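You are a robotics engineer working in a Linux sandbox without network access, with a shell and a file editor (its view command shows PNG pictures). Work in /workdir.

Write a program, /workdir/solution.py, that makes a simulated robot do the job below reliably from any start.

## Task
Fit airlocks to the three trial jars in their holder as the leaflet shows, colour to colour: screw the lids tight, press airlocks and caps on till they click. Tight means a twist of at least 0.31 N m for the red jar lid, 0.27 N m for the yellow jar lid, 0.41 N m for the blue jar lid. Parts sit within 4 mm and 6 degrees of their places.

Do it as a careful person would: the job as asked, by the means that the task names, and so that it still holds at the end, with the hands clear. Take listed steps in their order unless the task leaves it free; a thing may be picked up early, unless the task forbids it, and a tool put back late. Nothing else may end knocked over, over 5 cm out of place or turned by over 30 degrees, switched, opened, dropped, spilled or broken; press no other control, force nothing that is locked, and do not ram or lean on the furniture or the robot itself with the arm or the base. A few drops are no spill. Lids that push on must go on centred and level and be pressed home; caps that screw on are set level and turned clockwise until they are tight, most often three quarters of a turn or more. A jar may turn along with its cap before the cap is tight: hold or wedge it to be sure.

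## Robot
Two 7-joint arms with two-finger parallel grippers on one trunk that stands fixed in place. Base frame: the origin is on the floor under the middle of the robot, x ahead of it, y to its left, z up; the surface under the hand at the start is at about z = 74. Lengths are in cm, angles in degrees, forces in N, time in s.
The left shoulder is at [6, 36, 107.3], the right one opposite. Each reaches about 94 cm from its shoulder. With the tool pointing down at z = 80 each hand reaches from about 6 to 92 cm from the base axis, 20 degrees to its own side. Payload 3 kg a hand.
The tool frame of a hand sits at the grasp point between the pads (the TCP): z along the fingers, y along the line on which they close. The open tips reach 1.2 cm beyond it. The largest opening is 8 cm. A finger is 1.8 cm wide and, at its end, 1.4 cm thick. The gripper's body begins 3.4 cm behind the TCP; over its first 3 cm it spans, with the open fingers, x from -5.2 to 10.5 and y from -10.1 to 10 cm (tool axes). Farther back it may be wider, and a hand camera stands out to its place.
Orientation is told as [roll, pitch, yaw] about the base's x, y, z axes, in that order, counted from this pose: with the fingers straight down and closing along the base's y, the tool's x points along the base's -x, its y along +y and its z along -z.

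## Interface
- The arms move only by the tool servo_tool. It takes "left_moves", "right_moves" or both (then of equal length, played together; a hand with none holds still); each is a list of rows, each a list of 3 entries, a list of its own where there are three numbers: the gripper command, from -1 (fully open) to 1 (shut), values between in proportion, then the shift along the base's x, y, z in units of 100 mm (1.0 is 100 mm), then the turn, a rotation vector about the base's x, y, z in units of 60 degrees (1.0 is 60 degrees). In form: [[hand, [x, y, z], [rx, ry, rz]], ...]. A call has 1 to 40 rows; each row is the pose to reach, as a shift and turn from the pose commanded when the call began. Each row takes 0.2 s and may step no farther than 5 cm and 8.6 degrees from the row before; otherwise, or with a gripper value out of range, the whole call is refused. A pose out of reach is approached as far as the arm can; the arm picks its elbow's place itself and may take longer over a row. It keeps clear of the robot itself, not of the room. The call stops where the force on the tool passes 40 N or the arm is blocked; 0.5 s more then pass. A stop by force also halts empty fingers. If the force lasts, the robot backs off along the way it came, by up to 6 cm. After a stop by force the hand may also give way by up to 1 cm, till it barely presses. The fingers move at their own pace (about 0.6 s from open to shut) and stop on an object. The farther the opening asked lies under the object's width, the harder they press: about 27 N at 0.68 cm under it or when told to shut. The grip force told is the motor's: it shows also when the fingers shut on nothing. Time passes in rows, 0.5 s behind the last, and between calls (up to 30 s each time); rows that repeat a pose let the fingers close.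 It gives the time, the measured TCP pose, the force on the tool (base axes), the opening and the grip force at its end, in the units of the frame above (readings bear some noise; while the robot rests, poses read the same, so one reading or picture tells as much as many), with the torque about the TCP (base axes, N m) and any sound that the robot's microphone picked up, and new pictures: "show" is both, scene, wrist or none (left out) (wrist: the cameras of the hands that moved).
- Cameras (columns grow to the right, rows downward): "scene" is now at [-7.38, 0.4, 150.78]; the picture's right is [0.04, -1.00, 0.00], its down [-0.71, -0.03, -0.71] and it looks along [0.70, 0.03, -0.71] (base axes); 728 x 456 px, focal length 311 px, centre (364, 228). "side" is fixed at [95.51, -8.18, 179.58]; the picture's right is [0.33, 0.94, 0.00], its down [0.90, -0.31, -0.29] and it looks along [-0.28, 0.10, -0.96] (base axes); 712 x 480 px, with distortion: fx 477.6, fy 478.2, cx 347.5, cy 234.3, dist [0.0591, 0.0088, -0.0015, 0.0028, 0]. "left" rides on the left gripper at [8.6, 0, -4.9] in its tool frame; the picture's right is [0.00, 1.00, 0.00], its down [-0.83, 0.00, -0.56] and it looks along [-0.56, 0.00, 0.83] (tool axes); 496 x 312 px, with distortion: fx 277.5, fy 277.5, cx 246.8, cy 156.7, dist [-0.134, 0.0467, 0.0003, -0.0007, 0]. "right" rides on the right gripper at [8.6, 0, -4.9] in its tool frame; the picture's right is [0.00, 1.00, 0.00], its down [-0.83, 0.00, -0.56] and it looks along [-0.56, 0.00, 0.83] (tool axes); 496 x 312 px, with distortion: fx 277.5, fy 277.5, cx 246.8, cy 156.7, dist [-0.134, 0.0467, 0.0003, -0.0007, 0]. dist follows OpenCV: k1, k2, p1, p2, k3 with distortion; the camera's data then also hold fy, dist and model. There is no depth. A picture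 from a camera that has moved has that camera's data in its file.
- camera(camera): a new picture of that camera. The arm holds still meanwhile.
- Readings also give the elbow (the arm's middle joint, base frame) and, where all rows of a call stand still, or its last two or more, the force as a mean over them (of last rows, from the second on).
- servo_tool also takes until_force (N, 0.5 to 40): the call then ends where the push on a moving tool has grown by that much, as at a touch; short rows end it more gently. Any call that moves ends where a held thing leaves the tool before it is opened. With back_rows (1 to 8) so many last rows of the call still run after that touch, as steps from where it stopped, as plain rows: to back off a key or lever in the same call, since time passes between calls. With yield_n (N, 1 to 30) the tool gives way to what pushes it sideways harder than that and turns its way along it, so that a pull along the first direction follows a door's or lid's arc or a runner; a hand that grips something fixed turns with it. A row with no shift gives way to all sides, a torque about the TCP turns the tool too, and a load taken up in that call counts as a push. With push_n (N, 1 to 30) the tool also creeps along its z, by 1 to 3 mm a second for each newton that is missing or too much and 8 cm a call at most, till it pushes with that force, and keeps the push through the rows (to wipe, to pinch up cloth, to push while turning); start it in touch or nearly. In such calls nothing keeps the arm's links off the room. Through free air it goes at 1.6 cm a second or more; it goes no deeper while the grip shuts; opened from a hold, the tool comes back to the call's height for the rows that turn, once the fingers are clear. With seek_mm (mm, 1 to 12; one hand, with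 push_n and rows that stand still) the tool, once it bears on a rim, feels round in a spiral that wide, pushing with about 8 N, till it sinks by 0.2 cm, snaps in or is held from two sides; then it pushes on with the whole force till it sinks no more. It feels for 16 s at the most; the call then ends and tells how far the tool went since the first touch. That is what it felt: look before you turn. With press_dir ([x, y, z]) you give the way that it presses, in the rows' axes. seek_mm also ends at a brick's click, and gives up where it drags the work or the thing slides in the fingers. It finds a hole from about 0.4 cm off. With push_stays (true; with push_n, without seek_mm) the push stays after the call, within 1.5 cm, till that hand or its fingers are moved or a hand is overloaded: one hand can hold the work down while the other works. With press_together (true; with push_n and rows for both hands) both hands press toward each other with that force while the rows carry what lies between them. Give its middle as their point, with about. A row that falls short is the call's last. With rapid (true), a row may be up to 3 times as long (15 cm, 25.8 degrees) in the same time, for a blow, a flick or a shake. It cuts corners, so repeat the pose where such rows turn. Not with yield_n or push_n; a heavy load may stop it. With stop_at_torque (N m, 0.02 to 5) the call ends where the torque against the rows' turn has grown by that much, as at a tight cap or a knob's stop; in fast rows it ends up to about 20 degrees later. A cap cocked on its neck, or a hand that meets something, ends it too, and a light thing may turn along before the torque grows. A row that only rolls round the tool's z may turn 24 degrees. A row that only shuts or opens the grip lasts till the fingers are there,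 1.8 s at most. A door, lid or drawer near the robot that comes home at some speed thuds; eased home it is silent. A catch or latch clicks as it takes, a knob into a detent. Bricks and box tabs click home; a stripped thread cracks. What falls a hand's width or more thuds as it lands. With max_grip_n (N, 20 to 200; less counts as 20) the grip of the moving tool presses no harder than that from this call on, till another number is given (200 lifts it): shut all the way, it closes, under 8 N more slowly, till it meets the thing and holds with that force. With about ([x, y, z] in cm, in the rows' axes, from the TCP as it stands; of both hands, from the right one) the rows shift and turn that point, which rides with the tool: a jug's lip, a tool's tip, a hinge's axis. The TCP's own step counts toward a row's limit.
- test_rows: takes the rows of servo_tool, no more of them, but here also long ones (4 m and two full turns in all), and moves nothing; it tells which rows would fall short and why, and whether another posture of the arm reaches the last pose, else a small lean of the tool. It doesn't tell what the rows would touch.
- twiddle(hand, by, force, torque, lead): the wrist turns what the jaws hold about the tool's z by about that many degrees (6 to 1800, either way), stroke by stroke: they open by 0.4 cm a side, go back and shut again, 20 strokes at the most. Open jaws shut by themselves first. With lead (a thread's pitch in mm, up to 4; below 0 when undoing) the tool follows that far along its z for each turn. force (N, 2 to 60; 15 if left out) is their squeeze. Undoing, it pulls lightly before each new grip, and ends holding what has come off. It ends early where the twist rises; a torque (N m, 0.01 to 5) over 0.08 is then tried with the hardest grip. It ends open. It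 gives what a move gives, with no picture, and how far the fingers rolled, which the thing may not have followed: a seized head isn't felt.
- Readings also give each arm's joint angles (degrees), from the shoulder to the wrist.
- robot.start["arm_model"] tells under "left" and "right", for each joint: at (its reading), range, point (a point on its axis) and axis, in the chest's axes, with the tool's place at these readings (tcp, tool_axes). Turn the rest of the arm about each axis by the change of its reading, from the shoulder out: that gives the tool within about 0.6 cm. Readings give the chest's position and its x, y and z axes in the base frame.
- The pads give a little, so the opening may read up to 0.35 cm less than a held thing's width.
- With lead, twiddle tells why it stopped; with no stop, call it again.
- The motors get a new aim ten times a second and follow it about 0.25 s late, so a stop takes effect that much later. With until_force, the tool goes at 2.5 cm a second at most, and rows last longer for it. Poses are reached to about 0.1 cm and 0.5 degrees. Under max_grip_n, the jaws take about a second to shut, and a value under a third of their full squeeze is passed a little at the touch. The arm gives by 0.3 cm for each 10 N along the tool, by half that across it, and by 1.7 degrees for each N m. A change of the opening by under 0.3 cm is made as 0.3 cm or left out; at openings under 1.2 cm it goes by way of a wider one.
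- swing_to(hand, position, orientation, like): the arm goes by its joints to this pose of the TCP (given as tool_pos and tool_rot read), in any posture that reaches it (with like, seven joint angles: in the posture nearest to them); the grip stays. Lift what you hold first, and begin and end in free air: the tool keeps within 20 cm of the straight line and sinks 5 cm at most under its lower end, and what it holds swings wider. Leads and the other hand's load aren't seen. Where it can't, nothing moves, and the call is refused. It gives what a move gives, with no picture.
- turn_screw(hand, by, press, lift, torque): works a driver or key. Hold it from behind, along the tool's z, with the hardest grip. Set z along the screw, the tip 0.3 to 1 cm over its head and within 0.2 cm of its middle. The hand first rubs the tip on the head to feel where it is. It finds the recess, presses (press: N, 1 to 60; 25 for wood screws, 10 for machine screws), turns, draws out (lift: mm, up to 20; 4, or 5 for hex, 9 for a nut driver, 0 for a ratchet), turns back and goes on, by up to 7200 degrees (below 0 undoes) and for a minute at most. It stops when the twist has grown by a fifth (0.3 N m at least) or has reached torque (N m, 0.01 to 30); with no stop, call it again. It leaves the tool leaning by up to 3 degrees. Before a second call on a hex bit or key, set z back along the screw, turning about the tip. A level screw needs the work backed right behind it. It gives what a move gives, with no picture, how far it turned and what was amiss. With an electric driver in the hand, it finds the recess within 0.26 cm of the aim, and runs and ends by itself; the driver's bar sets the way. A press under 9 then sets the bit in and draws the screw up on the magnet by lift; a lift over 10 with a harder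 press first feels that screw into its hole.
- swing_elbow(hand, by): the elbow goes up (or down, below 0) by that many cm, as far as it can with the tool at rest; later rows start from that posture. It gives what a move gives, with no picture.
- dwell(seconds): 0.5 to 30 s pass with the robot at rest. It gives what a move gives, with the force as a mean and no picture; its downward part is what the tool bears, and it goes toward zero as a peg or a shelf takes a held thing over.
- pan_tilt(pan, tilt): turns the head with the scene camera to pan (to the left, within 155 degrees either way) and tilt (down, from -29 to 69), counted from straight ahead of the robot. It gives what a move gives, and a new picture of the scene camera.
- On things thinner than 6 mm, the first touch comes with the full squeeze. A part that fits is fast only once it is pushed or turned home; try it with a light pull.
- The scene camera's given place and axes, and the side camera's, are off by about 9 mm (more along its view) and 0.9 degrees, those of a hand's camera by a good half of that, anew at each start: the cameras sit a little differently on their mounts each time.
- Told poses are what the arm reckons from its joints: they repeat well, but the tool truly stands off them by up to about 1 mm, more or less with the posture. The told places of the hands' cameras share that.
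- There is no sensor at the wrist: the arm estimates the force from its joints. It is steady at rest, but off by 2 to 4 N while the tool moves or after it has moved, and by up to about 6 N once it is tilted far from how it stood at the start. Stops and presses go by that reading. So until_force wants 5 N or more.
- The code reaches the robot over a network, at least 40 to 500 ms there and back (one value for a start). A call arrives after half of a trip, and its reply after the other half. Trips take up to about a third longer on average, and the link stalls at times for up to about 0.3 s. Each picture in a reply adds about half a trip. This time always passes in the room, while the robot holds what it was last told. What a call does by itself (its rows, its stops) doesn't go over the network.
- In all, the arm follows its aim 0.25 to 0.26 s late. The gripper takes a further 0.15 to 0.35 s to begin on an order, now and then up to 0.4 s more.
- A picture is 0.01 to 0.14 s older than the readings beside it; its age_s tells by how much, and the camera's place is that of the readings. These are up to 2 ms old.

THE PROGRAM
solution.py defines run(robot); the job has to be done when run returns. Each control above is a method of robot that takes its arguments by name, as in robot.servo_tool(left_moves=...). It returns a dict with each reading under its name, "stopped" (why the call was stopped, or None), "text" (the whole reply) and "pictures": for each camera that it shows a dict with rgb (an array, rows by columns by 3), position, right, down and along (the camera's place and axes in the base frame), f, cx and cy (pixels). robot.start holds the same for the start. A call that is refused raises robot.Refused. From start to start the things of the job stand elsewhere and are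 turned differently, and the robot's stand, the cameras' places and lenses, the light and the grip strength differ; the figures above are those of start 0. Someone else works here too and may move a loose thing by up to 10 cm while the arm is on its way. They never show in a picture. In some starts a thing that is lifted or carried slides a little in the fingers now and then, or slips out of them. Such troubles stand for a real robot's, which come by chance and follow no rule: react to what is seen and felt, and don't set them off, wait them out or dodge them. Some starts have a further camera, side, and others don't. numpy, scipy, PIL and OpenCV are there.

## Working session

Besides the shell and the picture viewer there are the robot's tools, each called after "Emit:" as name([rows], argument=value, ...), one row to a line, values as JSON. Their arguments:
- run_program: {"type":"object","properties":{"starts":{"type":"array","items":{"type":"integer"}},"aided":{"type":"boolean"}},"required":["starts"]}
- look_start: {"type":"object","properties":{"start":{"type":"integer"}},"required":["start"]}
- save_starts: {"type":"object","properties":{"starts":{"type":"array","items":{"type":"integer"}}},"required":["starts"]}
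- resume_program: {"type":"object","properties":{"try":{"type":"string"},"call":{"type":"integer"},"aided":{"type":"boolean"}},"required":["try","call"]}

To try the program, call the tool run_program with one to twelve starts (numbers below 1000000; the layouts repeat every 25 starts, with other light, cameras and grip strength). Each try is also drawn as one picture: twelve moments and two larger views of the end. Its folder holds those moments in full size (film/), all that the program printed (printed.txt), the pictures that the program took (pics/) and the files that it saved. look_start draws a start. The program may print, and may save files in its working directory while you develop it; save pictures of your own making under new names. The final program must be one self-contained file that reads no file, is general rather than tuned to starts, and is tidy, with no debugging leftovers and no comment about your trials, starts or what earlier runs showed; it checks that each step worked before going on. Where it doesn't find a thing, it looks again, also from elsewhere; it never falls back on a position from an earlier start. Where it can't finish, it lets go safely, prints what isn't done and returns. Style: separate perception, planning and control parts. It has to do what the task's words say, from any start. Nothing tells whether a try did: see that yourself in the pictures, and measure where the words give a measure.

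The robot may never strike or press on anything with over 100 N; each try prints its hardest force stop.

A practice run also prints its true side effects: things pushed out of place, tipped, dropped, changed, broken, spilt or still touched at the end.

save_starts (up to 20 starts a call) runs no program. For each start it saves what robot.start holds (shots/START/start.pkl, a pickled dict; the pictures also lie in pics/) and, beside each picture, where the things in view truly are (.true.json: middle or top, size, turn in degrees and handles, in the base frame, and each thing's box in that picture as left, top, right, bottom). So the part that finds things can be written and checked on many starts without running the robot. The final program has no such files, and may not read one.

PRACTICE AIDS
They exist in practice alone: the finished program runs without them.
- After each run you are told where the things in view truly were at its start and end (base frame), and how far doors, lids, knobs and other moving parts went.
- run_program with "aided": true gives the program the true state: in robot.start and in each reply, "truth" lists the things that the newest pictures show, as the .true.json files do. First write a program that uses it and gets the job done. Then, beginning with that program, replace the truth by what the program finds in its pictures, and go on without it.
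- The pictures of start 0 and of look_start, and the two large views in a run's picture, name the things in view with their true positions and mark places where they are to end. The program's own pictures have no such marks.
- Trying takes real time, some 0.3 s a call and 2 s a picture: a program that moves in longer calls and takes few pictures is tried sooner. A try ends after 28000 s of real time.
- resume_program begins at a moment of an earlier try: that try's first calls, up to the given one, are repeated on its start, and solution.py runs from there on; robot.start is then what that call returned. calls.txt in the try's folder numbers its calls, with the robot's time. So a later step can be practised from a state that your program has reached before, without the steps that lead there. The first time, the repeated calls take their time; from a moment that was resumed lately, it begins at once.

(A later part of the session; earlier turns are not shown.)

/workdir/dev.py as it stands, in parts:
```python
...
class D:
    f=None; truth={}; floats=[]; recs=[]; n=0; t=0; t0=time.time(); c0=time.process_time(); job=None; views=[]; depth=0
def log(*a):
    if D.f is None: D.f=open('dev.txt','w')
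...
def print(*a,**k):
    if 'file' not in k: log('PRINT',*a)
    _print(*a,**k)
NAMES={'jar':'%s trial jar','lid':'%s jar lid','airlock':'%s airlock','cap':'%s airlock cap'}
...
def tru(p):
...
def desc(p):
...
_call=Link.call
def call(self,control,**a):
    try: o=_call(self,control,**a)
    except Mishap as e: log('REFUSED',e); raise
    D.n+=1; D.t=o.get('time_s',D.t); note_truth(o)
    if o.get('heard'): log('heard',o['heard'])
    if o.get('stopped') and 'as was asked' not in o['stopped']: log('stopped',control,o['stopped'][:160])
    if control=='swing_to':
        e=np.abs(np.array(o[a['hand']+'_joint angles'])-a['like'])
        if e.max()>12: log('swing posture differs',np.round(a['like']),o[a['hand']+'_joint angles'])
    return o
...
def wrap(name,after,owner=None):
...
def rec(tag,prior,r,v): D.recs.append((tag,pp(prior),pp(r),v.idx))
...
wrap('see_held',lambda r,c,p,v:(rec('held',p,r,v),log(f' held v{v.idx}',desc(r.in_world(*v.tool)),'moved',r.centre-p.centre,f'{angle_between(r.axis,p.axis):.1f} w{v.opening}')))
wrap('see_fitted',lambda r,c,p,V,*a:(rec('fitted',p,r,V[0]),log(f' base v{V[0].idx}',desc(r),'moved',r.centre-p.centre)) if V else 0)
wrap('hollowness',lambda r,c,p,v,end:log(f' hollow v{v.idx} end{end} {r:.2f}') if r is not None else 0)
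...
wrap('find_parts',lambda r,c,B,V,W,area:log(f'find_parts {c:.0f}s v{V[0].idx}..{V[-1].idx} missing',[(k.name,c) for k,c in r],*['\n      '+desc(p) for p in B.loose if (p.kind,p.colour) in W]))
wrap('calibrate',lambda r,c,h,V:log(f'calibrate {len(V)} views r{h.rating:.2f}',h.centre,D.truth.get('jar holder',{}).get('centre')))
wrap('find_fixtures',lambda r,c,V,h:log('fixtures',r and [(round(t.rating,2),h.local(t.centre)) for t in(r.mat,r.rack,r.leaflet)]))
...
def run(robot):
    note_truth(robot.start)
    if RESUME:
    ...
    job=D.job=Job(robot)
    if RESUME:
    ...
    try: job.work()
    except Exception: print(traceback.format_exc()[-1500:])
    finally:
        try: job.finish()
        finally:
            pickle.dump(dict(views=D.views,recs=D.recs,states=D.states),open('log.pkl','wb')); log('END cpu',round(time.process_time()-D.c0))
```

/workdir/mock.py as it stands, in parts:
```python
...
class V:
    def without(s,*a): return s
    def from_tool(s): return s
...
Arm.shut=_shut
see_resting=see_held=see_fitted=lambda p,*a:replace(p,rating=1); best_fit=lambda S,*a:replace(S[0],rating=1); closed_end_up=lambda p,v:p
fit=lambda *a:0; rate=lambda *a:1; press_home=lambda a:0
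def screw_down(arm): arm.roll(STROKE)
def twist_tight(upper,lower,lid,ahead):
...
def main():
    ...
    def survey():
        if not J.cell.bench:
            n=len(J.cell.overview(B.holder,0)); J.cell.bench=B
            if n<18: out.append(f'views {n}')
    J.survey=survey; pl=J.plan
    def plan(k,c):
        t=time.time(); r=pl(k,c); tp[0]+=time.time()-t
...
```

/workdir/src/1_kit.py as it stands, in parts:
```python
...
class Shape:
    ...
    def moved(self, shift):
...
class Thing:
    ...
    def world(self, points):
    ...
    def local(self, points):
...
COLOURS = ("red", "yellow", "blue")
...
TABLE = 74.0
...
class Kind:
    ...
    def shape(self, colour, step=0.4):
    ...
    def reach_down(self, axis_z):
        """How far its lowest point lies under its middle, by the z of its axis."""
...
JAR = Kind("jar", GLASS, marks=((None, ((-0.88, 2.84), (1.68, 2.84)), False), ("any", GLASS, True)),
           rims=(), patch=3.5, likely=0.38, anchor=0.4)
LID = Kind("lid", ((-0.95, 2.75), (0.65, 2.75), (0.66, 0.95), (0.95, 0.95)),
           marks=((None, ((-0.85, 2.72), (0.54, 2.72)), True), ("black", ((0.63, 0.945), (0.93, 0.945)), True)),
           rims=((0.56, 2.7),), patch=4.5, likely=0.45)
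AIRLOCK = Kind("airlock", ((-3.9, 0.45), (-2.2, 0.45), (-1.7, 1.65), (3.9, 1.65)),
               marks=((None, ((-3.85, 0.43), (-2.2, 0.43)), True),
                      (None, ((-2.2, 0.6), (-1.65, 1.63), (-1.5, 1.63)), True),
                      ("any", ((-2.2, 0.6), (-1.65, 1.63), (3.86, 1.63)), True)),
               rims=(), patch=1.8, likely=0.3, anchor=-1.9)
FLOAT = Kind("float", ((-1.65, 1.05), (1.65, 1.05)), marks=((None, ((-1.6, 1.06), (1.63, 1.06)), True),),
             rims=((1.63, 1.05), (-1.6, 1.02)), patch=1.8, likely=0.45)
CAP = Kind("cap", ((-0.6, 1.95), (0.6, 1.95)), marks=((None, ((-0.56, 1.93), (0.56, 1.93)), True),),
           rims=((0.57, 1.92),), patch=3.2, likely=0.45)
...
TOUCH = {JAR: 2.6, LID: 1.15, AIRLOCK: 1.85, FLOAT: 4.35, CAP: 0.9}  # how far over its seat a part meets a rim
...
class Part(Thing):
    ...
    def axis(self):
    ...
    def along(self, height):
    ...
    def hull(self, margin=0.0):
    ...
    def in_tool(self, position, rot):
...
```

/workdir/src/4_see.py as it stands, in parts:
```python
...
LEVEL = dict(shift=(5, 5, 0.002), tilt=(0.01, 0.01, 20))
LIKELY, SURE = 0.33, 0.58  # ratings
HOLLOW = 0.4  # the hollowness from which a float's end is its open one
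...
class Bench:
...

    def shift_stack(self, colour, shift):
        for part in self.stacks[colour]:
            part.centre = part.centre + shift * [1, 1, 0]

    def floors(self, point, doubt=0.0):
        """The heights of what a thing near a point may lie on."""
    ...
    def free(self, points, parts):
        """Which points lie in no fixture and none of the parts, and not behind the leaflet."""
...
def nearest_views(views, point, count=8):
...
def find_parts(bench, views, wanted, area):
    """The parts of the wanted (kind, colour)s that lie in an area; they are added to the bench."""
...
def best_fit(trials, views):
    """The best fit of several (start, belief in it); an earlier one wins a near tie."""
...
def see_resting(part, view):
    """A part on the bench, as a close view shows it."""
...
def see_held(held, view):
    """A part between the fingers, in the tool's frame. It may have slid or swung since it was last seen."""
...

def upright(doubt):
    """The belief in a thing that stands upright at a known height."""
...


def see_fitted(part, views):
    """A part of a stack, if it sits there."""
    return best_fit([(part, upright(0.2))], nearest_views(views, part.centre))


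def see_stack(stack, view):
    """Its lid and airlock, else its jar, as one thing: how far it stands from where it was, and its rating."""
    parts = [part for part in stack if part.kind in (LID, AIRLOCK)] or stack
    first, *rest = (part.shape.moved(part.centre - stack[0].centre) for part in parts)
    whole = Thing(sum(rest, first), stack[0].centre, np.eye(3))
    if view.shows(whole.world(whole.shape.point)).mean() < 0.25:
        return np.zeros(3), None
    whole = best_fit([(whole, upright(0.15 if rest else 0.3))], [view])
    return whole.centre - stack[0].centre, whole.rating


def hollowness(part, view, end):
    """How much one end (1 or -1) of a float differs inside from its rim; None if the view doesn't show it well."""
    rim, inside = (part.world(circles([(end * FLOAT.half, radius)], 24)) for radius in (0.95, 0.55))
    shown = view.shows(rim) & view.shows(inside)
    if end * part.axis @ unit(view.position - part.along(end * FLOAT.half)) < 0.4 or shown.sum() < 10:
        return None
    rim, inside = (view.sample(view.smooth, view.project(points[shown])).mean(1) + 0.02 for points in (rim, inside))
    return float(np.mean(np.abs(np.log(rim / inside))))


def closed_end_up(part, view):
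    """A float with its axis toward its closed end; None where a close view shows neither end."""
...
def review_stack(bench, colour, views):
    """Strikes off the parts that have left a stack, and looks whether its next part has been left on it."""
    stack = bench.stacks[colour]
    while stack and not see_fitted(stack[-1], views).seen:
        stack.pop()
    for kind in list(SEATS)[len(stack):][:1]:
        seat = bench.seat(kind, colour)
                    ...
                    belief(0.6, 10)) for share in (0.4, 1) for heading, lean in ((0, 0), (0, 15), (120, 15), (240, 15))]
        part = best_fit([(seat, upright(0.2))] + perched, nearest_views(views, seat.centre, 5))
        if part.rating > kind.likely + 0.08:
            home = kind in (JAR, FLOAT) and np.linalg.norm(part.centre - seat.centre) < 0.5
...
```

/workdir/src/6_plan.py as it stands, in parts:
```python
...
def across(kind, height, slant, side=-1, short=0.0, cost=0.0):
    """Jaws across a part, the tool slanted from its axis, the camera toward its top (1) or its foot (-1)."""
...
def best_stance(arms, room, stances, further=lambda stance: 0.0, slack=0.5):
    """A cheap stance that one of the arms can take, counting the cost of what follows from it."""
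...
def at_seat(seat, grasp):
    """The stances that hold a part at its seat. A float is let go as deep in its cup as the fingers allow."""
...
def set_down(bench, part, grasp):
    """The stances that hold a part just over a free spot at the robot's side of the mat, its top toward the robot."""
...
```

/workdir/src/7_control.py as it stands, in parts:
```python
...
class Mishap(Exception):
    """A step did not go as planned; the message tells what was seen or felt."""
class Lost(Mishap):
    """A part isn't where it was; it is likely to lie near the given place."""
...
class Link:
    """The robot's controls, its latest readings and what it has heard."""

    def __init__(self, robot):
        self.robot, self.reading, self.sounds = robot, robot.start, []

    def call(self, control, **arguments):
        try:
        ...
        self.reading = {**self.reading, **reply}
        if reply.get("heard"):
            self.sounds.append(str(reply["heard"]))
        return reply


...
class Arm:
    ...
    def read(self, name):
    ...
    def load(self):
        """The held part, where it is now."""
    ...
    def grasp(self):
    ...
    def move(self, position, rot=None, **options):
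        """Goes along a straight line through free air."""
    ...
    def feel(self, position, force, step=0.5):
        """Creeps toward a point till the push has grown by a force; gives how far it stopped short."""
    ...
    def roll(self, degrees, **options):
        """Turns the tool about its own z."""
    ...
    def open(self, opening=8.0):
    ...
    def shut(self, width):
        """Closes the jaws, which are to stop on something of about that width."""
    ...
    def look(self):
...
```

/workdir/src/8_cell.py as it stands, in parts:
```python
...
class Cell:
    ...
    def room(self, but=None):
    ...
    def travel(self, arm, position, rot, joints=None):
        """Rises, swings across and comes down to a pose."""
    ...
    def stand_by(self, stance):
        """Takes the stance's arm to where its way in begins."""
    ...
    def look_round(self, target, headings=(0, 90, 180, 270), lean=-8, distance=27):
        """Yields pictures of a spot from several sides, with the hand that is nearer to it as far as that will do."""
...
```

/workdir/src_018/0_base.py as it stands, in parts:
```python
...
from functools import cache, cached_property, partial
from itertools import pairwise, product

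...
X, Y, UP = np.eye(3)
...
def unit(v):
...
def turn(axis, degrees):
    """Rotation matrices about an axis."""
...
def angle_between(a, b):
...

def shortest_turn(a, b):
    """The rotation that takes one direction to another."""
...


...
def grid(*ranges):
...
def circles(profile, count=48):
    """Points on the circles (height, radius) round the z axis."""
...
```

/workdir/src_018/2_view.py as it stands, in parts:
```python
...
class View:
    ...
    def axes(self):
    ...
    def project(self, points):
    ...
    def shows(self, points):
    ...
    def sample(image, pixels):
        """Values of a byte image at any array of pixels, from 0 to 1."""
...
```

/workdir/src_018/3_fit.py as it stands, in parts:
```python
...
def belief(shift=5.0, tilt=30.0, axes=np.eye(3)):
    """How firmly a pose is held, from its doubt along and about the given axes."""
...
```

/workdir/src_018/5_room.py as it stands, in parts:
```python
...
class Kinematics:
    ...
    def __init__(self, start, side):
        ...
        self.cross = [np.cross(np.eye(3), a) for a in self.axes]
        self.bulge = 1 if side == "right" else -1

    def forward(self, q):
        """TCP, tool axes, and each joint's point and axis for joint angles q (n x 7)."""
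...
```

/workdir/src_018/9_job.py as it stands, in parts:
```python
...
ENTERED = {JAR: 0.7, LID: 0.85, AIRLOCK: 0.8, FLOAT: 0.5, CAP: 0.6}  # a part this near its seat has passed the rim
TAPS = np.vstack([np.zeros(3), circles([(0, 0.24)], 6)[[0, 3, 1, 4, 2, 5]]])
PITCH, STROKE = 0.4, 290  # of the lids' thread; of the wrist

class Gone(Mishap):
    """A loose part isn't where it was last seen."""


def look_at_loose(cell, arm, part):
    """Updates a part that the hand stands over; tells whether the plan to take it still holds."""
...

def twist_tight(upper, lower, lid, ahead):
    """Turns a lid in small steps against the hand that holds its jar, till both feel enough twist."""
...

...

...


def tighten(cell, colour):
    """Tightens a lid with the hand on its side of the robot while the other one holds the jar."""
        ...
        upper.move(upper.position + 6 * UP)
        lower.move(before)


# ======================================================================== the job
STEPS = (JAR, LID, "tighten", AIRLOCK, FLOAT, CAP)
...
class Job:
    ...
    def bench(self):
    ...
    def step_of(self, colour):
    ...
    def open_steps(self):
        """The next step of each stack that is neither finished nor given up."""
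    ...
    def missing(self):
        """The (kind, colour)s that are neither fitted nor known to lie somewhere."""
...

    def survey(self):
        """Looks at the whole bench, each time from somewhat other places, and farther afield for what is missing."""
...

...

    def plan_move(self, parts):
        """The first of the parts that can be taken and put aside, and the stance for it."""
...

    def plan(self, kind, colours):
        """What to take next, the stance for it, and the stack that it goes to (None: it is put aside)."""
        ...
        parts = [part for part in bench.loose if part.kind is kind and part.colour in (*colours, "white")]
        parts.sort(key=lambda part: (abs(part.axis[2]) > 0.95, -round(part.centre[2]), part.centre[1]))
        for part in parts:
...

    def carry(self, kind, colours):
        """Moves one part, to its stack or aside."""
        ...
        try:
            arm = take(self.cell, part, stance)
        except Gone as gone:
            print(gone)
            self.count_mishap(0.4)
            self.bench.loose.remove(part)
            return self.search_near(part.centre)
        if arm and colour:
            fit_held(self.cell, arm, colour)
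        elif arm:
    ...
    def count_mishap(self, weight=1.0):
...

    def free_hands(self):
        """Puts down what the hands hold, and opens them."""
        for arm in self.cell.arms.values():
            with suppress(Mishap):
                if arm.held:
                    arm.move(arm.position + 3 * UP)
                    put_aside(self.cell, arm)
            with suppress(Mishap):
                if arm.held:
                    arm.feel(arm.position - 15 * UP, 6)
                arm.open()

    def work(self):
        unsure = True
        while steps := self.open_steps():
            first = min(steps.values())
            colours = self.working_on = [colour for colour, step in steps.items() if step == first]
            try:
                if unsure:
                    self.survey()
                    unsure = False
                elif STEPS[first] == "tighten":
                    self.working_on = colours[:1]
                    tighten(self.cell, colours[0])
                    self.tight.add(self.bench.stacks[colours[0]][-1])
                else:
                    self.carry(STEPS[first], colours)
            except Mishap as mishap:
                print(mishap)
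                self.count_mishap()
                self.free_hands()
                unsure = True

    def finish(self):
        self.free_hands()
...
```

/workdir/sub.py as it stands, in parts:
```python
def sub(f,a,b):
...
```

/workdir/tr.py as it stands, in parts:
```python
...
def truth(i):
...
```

```bash
cd /workdir && python3 - <<'E'
from sub import sub
sub('4_see.py','''
    def shift_stack(self, colour, shift):
        for part in self.stacks[colour]:
            part.centre = part.centre + shift * [1, 1, 0]
''','')
s=open('src/4_see.py').read()
a,b=s.index('def upright(doubt)'),s.index('def hollowness')
s=s[:a]+'''def see_fitted(part, views):
    """A part of a stack, where it should sit."""
    return best_fit([(part, belief(**SEATED))], nearest_views(views, part.centre))


def follow_base(bench, colour, view):
    """Updates what the next part of a stack goes on. False if the view shows that it isn't there."""
    stack = bench.stacks[colour]
    base, firm = bench.holder, belief((0.1, 0.1, 0.002), (0.01, 0.01, 0.2))
    if stack:
        parts = [part for part in stack if part.kind in (LID, AIRLOCK)] or stack
        first, *rest = (part.shape.moved(part.centre - stack[0].centre) for part in parts)
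        base, sight = Thing(sum(rest, first), stack[0].centre, np.eye(3)), unit(parts[0].centre - view.position)
        doubt, steep = 0.15 if rest else 0.3, np.clip(-1.5 * sight[2], 0.2, 1)  # a flat view tells little of distance
        firm = belief((steep * doubt, doubt, 0.02), 0.4, turn(UP, bearing(sight)))
    if view.shows(base.world(base.shape.point)).mean() < 0.2:
        return True
    seen = best_fit([(base, firm)], [view])
    if seen.rating > LIKELY:
        for thing in stack or [base]:
            thing.centre = np.r_[seen.centre[:2], thing.centre[2]]
    return seen.rating > 0.2


'''+s[b:]
open('src/4_see.py','w').write(s)
sub('4_see.py','''LIKELY, SURE =''','''SEATED = dict(shift=(0.2, 0.2, 0.02), tilt=0.4)
LIKELY, SURE =''')
sub('4_see.py','''    stack = bench.stacks[colour]
    while stack and not''','''    stack = bench.stacks[colour]
    if len(nearest_views(views, bench.seat(LID, colour).centre)) < 3:
        return
    while stack and not''')
sub('4_see.py','[(seat, upright(0.2))]','[(seat, belief(**SEATED))]')
sub('4_see.py','''        if part.rating > kind.likely + 0.08:''','''        if part.rating > kind.likely + 0.08 and bench.free(part.centre[None], bench.loose)[0]:''')
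sub('0_base.py','''def shortest_turn(''','''def bearing(v):
    return np.degrees(np.arctan2(v[1], v[0]))


def shortest_turn(''')
sub('5_room.py','''        self.bulge = 1 if side == "right" else -1
''','''        self.bulge = 1 if side == "right" else -1
        self.wound = self.low[6] + 0.25 if self.axes[6] @ self.tool[:, 2] > 0 else self.high[6] - 0.25  # to screw from
''')
sub('7_control.py','''        self.robot, self.reading, self.sounds = robot, robot.start, []
''','''        self.robot, self.reading, self.clicked = robot, robot.start, False
''')
sub('7_control.py','''        if reply.get("heard"):
            self.sounds.append(str(reply["heard"]))
''','''        self.clicked |= any(sound in str(reply.get("heard")) for sound in ("click", "snap"))
''')
sub('7_control.py','its latest readings and what it has heard."""','its latest readings and whether it has heard a click."""')
s=open('src/9_job.py').read()
a,b=s.index('class Gone'),s.index('def twist_tight')
s=s[:a]+'''def look_at_loose(bench, part, view):
    """Updates a loose part from a close view; tells whether it lies about as it was thought to."""
    seen = see_resting(part, view)
    if not seen.seen:
        bench.loose.remove(part)
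        raise Lost(f"the {part} isn't where it was", part.centre)
    if part.kind is FLOAT:
        seen = closed_end_up(seen, view) or seen
    same = np.linalg.norm(seen.centre - part.centre) < 0.7 and angle_between(seen.axis, part.axis) < 12
    part.centre, part.rot = seen.centre, shortest_turn(part.axis, seen.axis) @ part.rot
    return same


def tell_ends(cell, part):
    """Looks along a lying float till one of its ends is seen."""
    for view in cell.look_round(part.centre, bearing(part.axis) + np.array([0, 180]), 15, 14):
        look_at_loose(cell.bench, part, view)
        if closed_end_up(part, view):
            return


def take(cell, part, stance):
    """Grips a part and gives the arm; None where a closer look calls for another plan."""
    cell.arms[stance.side].open(stance.opening)
    arm = cell.stand_by(stance)
    position, rot = part.local(stance.position), part.rot.T @ stance.rot
    if not look_at_loose(cell.bench, part, arm.look()):
        return None
    stance = replace(stance, position=part.world(position), rot=part.rot @ rot)
    arm.move(stance.position + 0.6 * stance.back, stance.rot)
    cell.bench.loose.remove(part)
    try:
        if arm.feel(stance.position, 10) > 0.45:
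            raise Mishap(f"the hand met something on its way to the {part}")
        arm.shut(stance.grasp.width)
    except Mishap as mishap:
        let_go(arm, stance)
        raise Lost(str(mishap), part.centre) from None
    held = part.in_tool(arm.position, arm.rot)
    arm.held = replace(held, centre=held.centre * [1, 0, 1]) if stance.grasp.width == 2 * part.kind.widest else held
    arm.source = stance
    return arm


def look_at_held(arm):
    view = arm.look()
    seen = see_held(arm.held, view)
    if seen.seen:
        arm.held = seen.kind is FLOAT and closed_end_up(seen, view.from_tool()) or seen
    return view


def let_go(arm, stance):
    arm.open(stance.opening)
    arm.move(arm.position + stance.back)


def put_aside(cell, arm):
    """Sets the held part down on a free spot, else where it came from."""
    arm.move(arm.position + 3 * UP)
    look_at_held(arm)
    places = set_down(cell.bench, arm.held, arm.grasp)
    stance = best_stance({arm.side: arm.kinematics}, cell.room(), places) or arm.source
    cell.travel(arm, stance.position + 2.5 * UP, stance.rot, stance.joints)
    arm.feel(stance.position - 0.9 * UP, 6, 0.4)
    part = arm.load
    let_go(arm, stance)
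    rest = cell.bench.floors(part.centre)[0] + part.kind.reach_down(part.axis[2])
    part.centre[2] = np.clip(rest, part.centre[2] - 0.7, part.centre[2] + 0.7)
    cell.bench.loose.append(part)


def look_at_stack(cell, colour, view):
    if not follow_base(cell.bench, colour, view):
        raise Mishap(f"the {colour} stack isn't as it was left")


def wound_back(arm, stance):
    """The same stance with the wrist turned back as far as it goes, ready to screw a lid on."""
    joints = np.r_[stance.joints[:6], arm.kinematics.wound]
    spin = arm.kinematics.forward(joints)[1][0] @ stance.rot.T
    spin = shortest_turn(spin @ UP, UP) @ spin
    middle = stance.position + stance.rot @ arm.held.centre
    return replace(stance, position=middle + spin @ (stance.position - middle), rot=spin @ stance.rot, joints=joints)


def line_up(cell, arm, colour):
    """Brings the held part over its seat, by pictures that show both.

    Gives the stance that seats it, and how far over that stance it would meet a rim.
    """
    kind, stance = arm.held.kind, None
    for _ in range(5):
        if not stance:
            places = at_seat(cell.bench.seat(kind, colour), arm.grasp)
            stance = best_stance({arm.side: arm.kinematics}, cell.room(), places)
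            if not stance:
                raise Mishap(f"the {arm.held} can't be fitted as it is held")
            stance = wound_back(arm, stance) if kind is LID else stance
            cell.stand_by(stance)
            rise = (stance.position + stance.rot @ arm.held.centre - cell.bench.seat(kind, colour).centre)[2]
        look_at_stack(cell, colour, look_at_held(arm).without([arm.load.hull(0.1)]))
        tilt = angle_between(arm.load.axis, UP)
        rot = shortest_turn(arm.load.axis, UP) @ arm.rot
        position = cell.bench.seat(kind, colour).centre + rise * UP - rot @ arm.held.centre
        if tilt > 7 or np.linalg.norm(position - stance.position) > 1.0:
            stance = None
            continue
        settled = tilt < 2.5 and np.linalg.norm((position - arm.position)[:2]) < 0.3
        stance = replace(stance, position=position, rot=rot)
        if settled:
            return stance, TOUCH[kind] - rise
        arm.move(position + stance.back - UP, rot)
    raise Mishap(f"the {arm.held} can't be lined up with its seat")


def lower_in(cell, arm, colour):
    """Lowers the held part into its seat, tapping round about where it meets a rim. Gives the stance."""
    kind = arm.held.kind
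    if np.linalg.norm(arm.load.centre - cell.bench.seat(kind, colour).centre) < ENTERED[kind]:
        return arm.source
    arm.move(arm.position + 3 * UP)
    for spread in (1, 1.9):
        stance, touch = line_up(cell, arm, colour)
        for tap in TAPS[int(spread > 1):] * spread:
            arm.move(stance.position + tap + (touch + 0.45) * UP, stance.rot)
            arm.feel(stance.position + tap - (kind is not FLOAT) * 0.3 * UP, 7, 0.3)
            if arm.position[2] - stance.position[2] < ENTERED[kind]:
                return stance
            arm.move(np.r_[arm.position[:2], stance.position[2] + touch + 0.45])
        arm.move(stance.position + stance.back)
    raise Mishap(f"the {arm.held} doesn't go into its seat")


def screw_down(arm, seat):
    """Turns the held lid, stroke by stroke, till it sinks no more and the jar turns along."""
    lid, sunk = arm.held, 0.0
    for _ in range(4):
        position, back = arm.position, np.degrees(abs(arm.joints[6] - arm.kinematics.wound))
        if back > 18:
            arm.open(7.4)
            arm.roll(-back)
            arm.move(position)
            arm.shut(2 * LID.widest)
            arm.held = lid
        height = arm.position[2]
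        arm.roll(STROKE, push_n=9)
        step = height - arm.position[2]
        sunk += step
        if sunk > 0.5 or (sunk > 0.3 and step < 0.5 * PITCH * STROKE / 360):
            return
    if arm.load.centre[2] > seat.centre[2] + 0.35:
        raise Mishap(f"the {lid} doesn't take its thread")


def press_home(cell, arm, part):
    """Presses on a part's top with the fingertips till it clicks."""
    tips = replace(across(part.kind, part.kind.half + 1.2, 0), width=2.0)
    stance = best_stance({arm.side: arm.kinematics}, cell.room(), at_seat(part, tips))
    if stance:
        arm.open(tips.width)
        cell.travel(arm, stance.position + 2.5 * UP, stance.rot, stance.joints)
        for force in (8, 22, 30):
            if not cell.link.clicked:
                arm.feel(stance.position - 1.5 * UP, force, 0.3 if force < 10 else 0.08)
        arm.move(stance.position + 3 * UP)
    if not cell.link.clicked:
        raise Mishap(f"the {part} doesn't click")


def check_fitted(cell, arm, colour):
    """Looks whether a stack's top part sits as it should; from above, where a first picture leaves a doubt."""
    part = cell.bench.stacks[colour][-1]
    for view in chain([arm.look()], cell.look_round(part.centre, (0, 120, 240), -10, 17)):
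        if see_fitted(part, [view]).seen:
            return look_at_stack(cell, colour, view)
    raise Lost(f"the {part} isn't seen in its place", part.centre)


def fit_held(cell, arm, colour):
    """Fits the held part to a stack."""
    kind, cell.link.clicked = arm.held.kind, False
    stance = lower_in(cell, arm, colour)
    seat = cell.bench.seat(kind, colour)
    try:
        if kind is LID:
            screw_down(arm, seat)
        elif kind in (AIRLOCK, CAP) and not cell.link.clicked:
            arm.feel(arm.position - 1.6 * UP, 22, 0.08)
    finally:
        let_go(arm, stance)
    if kind in (AIRLOCK, CAP) and not cell.link.clicked:
        press_home(cell, arm, seat)
    cell.bench.stacks[colour].append(seat)
    check_fitted(cell, arm, colour)


'''+s[b:]
open('src/9_job.py','w').write(s)
sub('0_base.py','import pairwise, product','import chain, pairwise, product')
sub('9_job.py','''        lower.move(before)
''','''        lower.move(before)
    look_at_stack(cell, colour, upper.look())
''')
s=open('src/9_job.py').read()
a,b=s.index('    def survey(self):'),s.index('    def plan_move')
s=s[:a]+'''    def find(self, views, area):
        """Looks for the missing parts in some pictures; tells whether none is missing any more."""
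        for part in find_parts(self.bench, views, self.missing(), area):
            if part.kind is FLOAT and abs(part.axis[2]) < 0.8:
                with suppress(Lost):
                    tell_ends(self.cell, part)
        return not self.missing()

    def survey(self):
        """Looks at the whole bench, each time from somewhat other places, and farther afield for what is missing."""
        self.surveys += 1
        views = self.cell.survey(aside=(0, 14, -14)[(self.surveys - 1) % 3])
        area = self.bench.holder.world(grid(np.arange(-34, 42, 0.6), np.arange(-66, 66, 0.6), [0]))[:, :2]
        if not self.find(views, area):
            for spot in self.bench.holder.world(grid((-18, 16), (40, 12, -12, -40), [-2])):
                views += self.cell.look_round(spot, (0, 120, 240))
            self.find(views, area)

    def search_near(self, point):
        """Looks for the missing parts round a point, and then everywhere."""
        views, steps = list(self.cell.look_round(np.r_[point[:2], TABLE + 4], distance=30)), np.arange(-16, 16, 0.6)
        for colour in COLOURS:
            if np.linalg.norm((self.bench.seat(JAR, colour).centre - point)[:2]) < 6:
                review_stack(self.bench, colour, views)
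        if len(views) < 2 or not self.find(views, point[:2] + grid(steps, steps)):
            self.survey()

'''+s[b:]
open('src/9_job.py','w').write(s)
sub('9_job.py','''(abs(part.axis[2]) > 0.95, -round(part.centre[2]), part.centre[1]))''','''(part.centre[2] < TABLE + 8, abs(part.axis[2]) > 0.95, -round(part.centre[2])))''')
sub('9_job.py','''        try:
            arm = take(self.cell, part, stance)
        except Gone as gone:
            print(gone)
            self.count_mishap(0.4)
            self.bench.loose.remove(part)
            return self.search_near(part.centre)
''','''        arm = take(self.cell, part, stance)
''')
s=open('src/9_job.py').read()
a,b=s.index('    def free_hands(self):'),s.index('    def finish')
s=s[:a]+'''    def free_hands(self):
        """Puts down what the hands hold, and opens them."""
        for arm in self.cell.arms.values():
            with suppress(Mishap):
                if arm.held:
                    put_aside(self.cell, arm)
            with suppress(Mishap):
                if arm.held:
                    arm.feel(np.r_[arm.position[:2], TABLE], 6)
                arm.open()

    def work(self):
        search = self.survey
        while steps := self.open_steps():
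            first = min(steps.values())
            colours = self.working_on = [colour for colour, step in steps.items() if step == first]
            try:
                if search:
                    search()
                    search = None
                elif STEPS[first] == "tighten":
                    self.working_on = colours[:1]
                    tighten(self.cell, colours[0])
                    self.tight.add(self.bench.stacks[colours[0]][-1])
                else:
                    self.carry(STEPS[first], colours)
            except Mishap as mishap:
                print(mishap)
                lost = isinstance(mishap, Lost)
                self.count_mishap(0.5 if lost else 1.0)
                self.free_hands()
                search = partial(self.search_near, mishap.place) if lost else self.survey

'''+s[b:]
open('src/9_job.py','w').write(s)

# dev
sub('/workdir/dev.py','''    try: o=_call(self,control,**a)
    except Mishap as e: log('REFUSED',e); raise
''','''    if time.time()-D.t0>WALL*60 or D.mishaps>MISHAPS: raise Enough
    try: o=_call(self,control,**a)
    except Mishap as e: log('REFUSED',e,{k:np.round(v) for k,v in a.items() if k in('like','position')},a.get('hand'),self.reading.get(f"{a.get('hand')}_joint angles"),self.reading['left_tool_pos'],self.reading['right_tool_pos']); raise
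''')
sub('/workdir/dev.py','''job=None; views=[]; depth=0
''','''job=None; views=[]; depth=0; mishaps=0
WALL,MISHAPS=55,6
class Enough(BaseException): pass
''')
sub('/workdir/dev.py','''    if 'file' not in k: log('PRINT',*a)
''','''    if 'file' not in k: log('PRINT',*a); D.mishaps+=isinstance(a[0],Mishap)
''')
s=open('dev.py').read()
a,b=s.index("wrap('see_fitted'"),s.index("wrap('calibrate'")
s=s[:a]+'''wrap('see_fitted',lambda r,c,p,V:(rec('fitted',p,r,V[0]),log(f' fitted v{V[0].idx}+{len(V)-1}',desc(r),'moved',r.centre-p.centre)) if V else 0)
def _ho(r,c,p,v,end):
    if r is not None:
        P=p.world(circles([(end*FLOAT.half,x) for x in(.2,.45,.7)],16)); g=np.log(v.sample(v.smooth,v.project(P[v.shows(P)])).mean(1)+.02)
        log(f' hollow v{v.idx} end{end} {r:.2f} std {g.std():.2f} d{np.linalg.norm(v.position-p.centre):.0f}')
wrap('hollowness',_ho)
def _bf(r,c,trials,V):
    f=sys._getframe(2); n=f.f_code.co_name
    if n=='follow_base':
        st=f.f_locals['stack']; t=[t for t in(tru(p) for p in st[:3]) if t and t['n']==D.n] if st else [D.truth.get('jar holder')]
        log(f' base v{V[0].idx} {f.f_locals["colour"]}/{len(st)} r{r.rating:.2f}',r.centre[:2],'moved',(r.centre-trials[0][0].centre)[:2],*([f'ERR{(r.centre-t[-1]["centre"])[:2]}'] if t and t[-1] else []))
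    if n=='review_stack': log(' review',desc(r))
wrap('best_fit',_bf)
wrap('find_parts',lambda r,c,B,V,W,area:log(f'find_parts {c:.0f}s v{V[0].idx}..{V[-1].idx} {len(r)}/{len(W)}',*['\\n      '+desc(p) for p in r]))
'''+s[b:]
s=s.replace('''    except Exception: print(traceback.format_exc()[-1500:])
    finally:
        try: job.finish()
''','''    except Enough: print('DEV CAP',[job.step_of(c) for c in COLOURS])
    except Exception: print(traceback.format_exc()[-1500:])
    finally:
        try:
            with suppress(Enough): job.finish()
''')
open('dev.py','w').write(s)
sub('/workdir/mock.py','''see_resting=see_held=see_fitted=lambda p,*a:replace(p,rating=1); best_fit=lambda S,*a:replace(S[0],rating=1); closed_end_up=lambda p,v:p
fit=lambda *a:0; rate=lambda *a:1; press_home=lambda a:0
def screw_down(arm): arm.roll(STROKE)''','''see_resting=see_held=see_fitted=lambda p,*a:replace(p,rating=1); closed_end_up=lambda p,v:p
follow_base=lambda *a:True
Link.clicked=property(lambda s:True,lambda s,v:0)
def screw_down(arm,seat): arm.roll(STROKE)''')
sub('/workdir/mock.py','''J.cell.bench=B
''','''J.cell.bench=B
            for p in B.loose:
                if p.kind is FLOAT and abs(p.axis[2])<.8: tell_ends(J.cell,p)
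''')
E
./build.sh dev; export OMP_NUM_THREADS=1 OPENBLAS_NUM_THREADS=1; (python3 mock.py -1 4 16 > /tmp/m1 2>&1 & python3 mock.py -1 9 14 > /tmp/m2 2>&1; wait); cat /tmp/m1 /tmp/m2
```

```text
2126 solution.py
4 -1 74s plan 62s calls 309 STAGE cap(17,-5) 0.3 | STAGE airlock(11,-16) 1.0
16 -1 101s plan 90s calls 292 STAGE cap(17,4) 0.1 | STAGE airlock(13,-5) 1.3
9 -1 95s plan 83s calls 293 STAGE cap(13,11) 0.5 | STAGE airlock(18,-13) 0.9
14 -1 108s plan 93s calls 272 STAGE cap(10,14) 1.7 | STAGE airlock(29,-32) 2.3 L | STAGE cap(4,-33) 0.0 | STAGE float(9,-33) 0.2 | STAGE float(9,-12) 1.2 | STAGE float(20,-25) 1.8 | no airlock for the red or blue stack is found and in reach | red stack: not done: airlock, float, cap | blue stack: not done: airlock, float, cap
```

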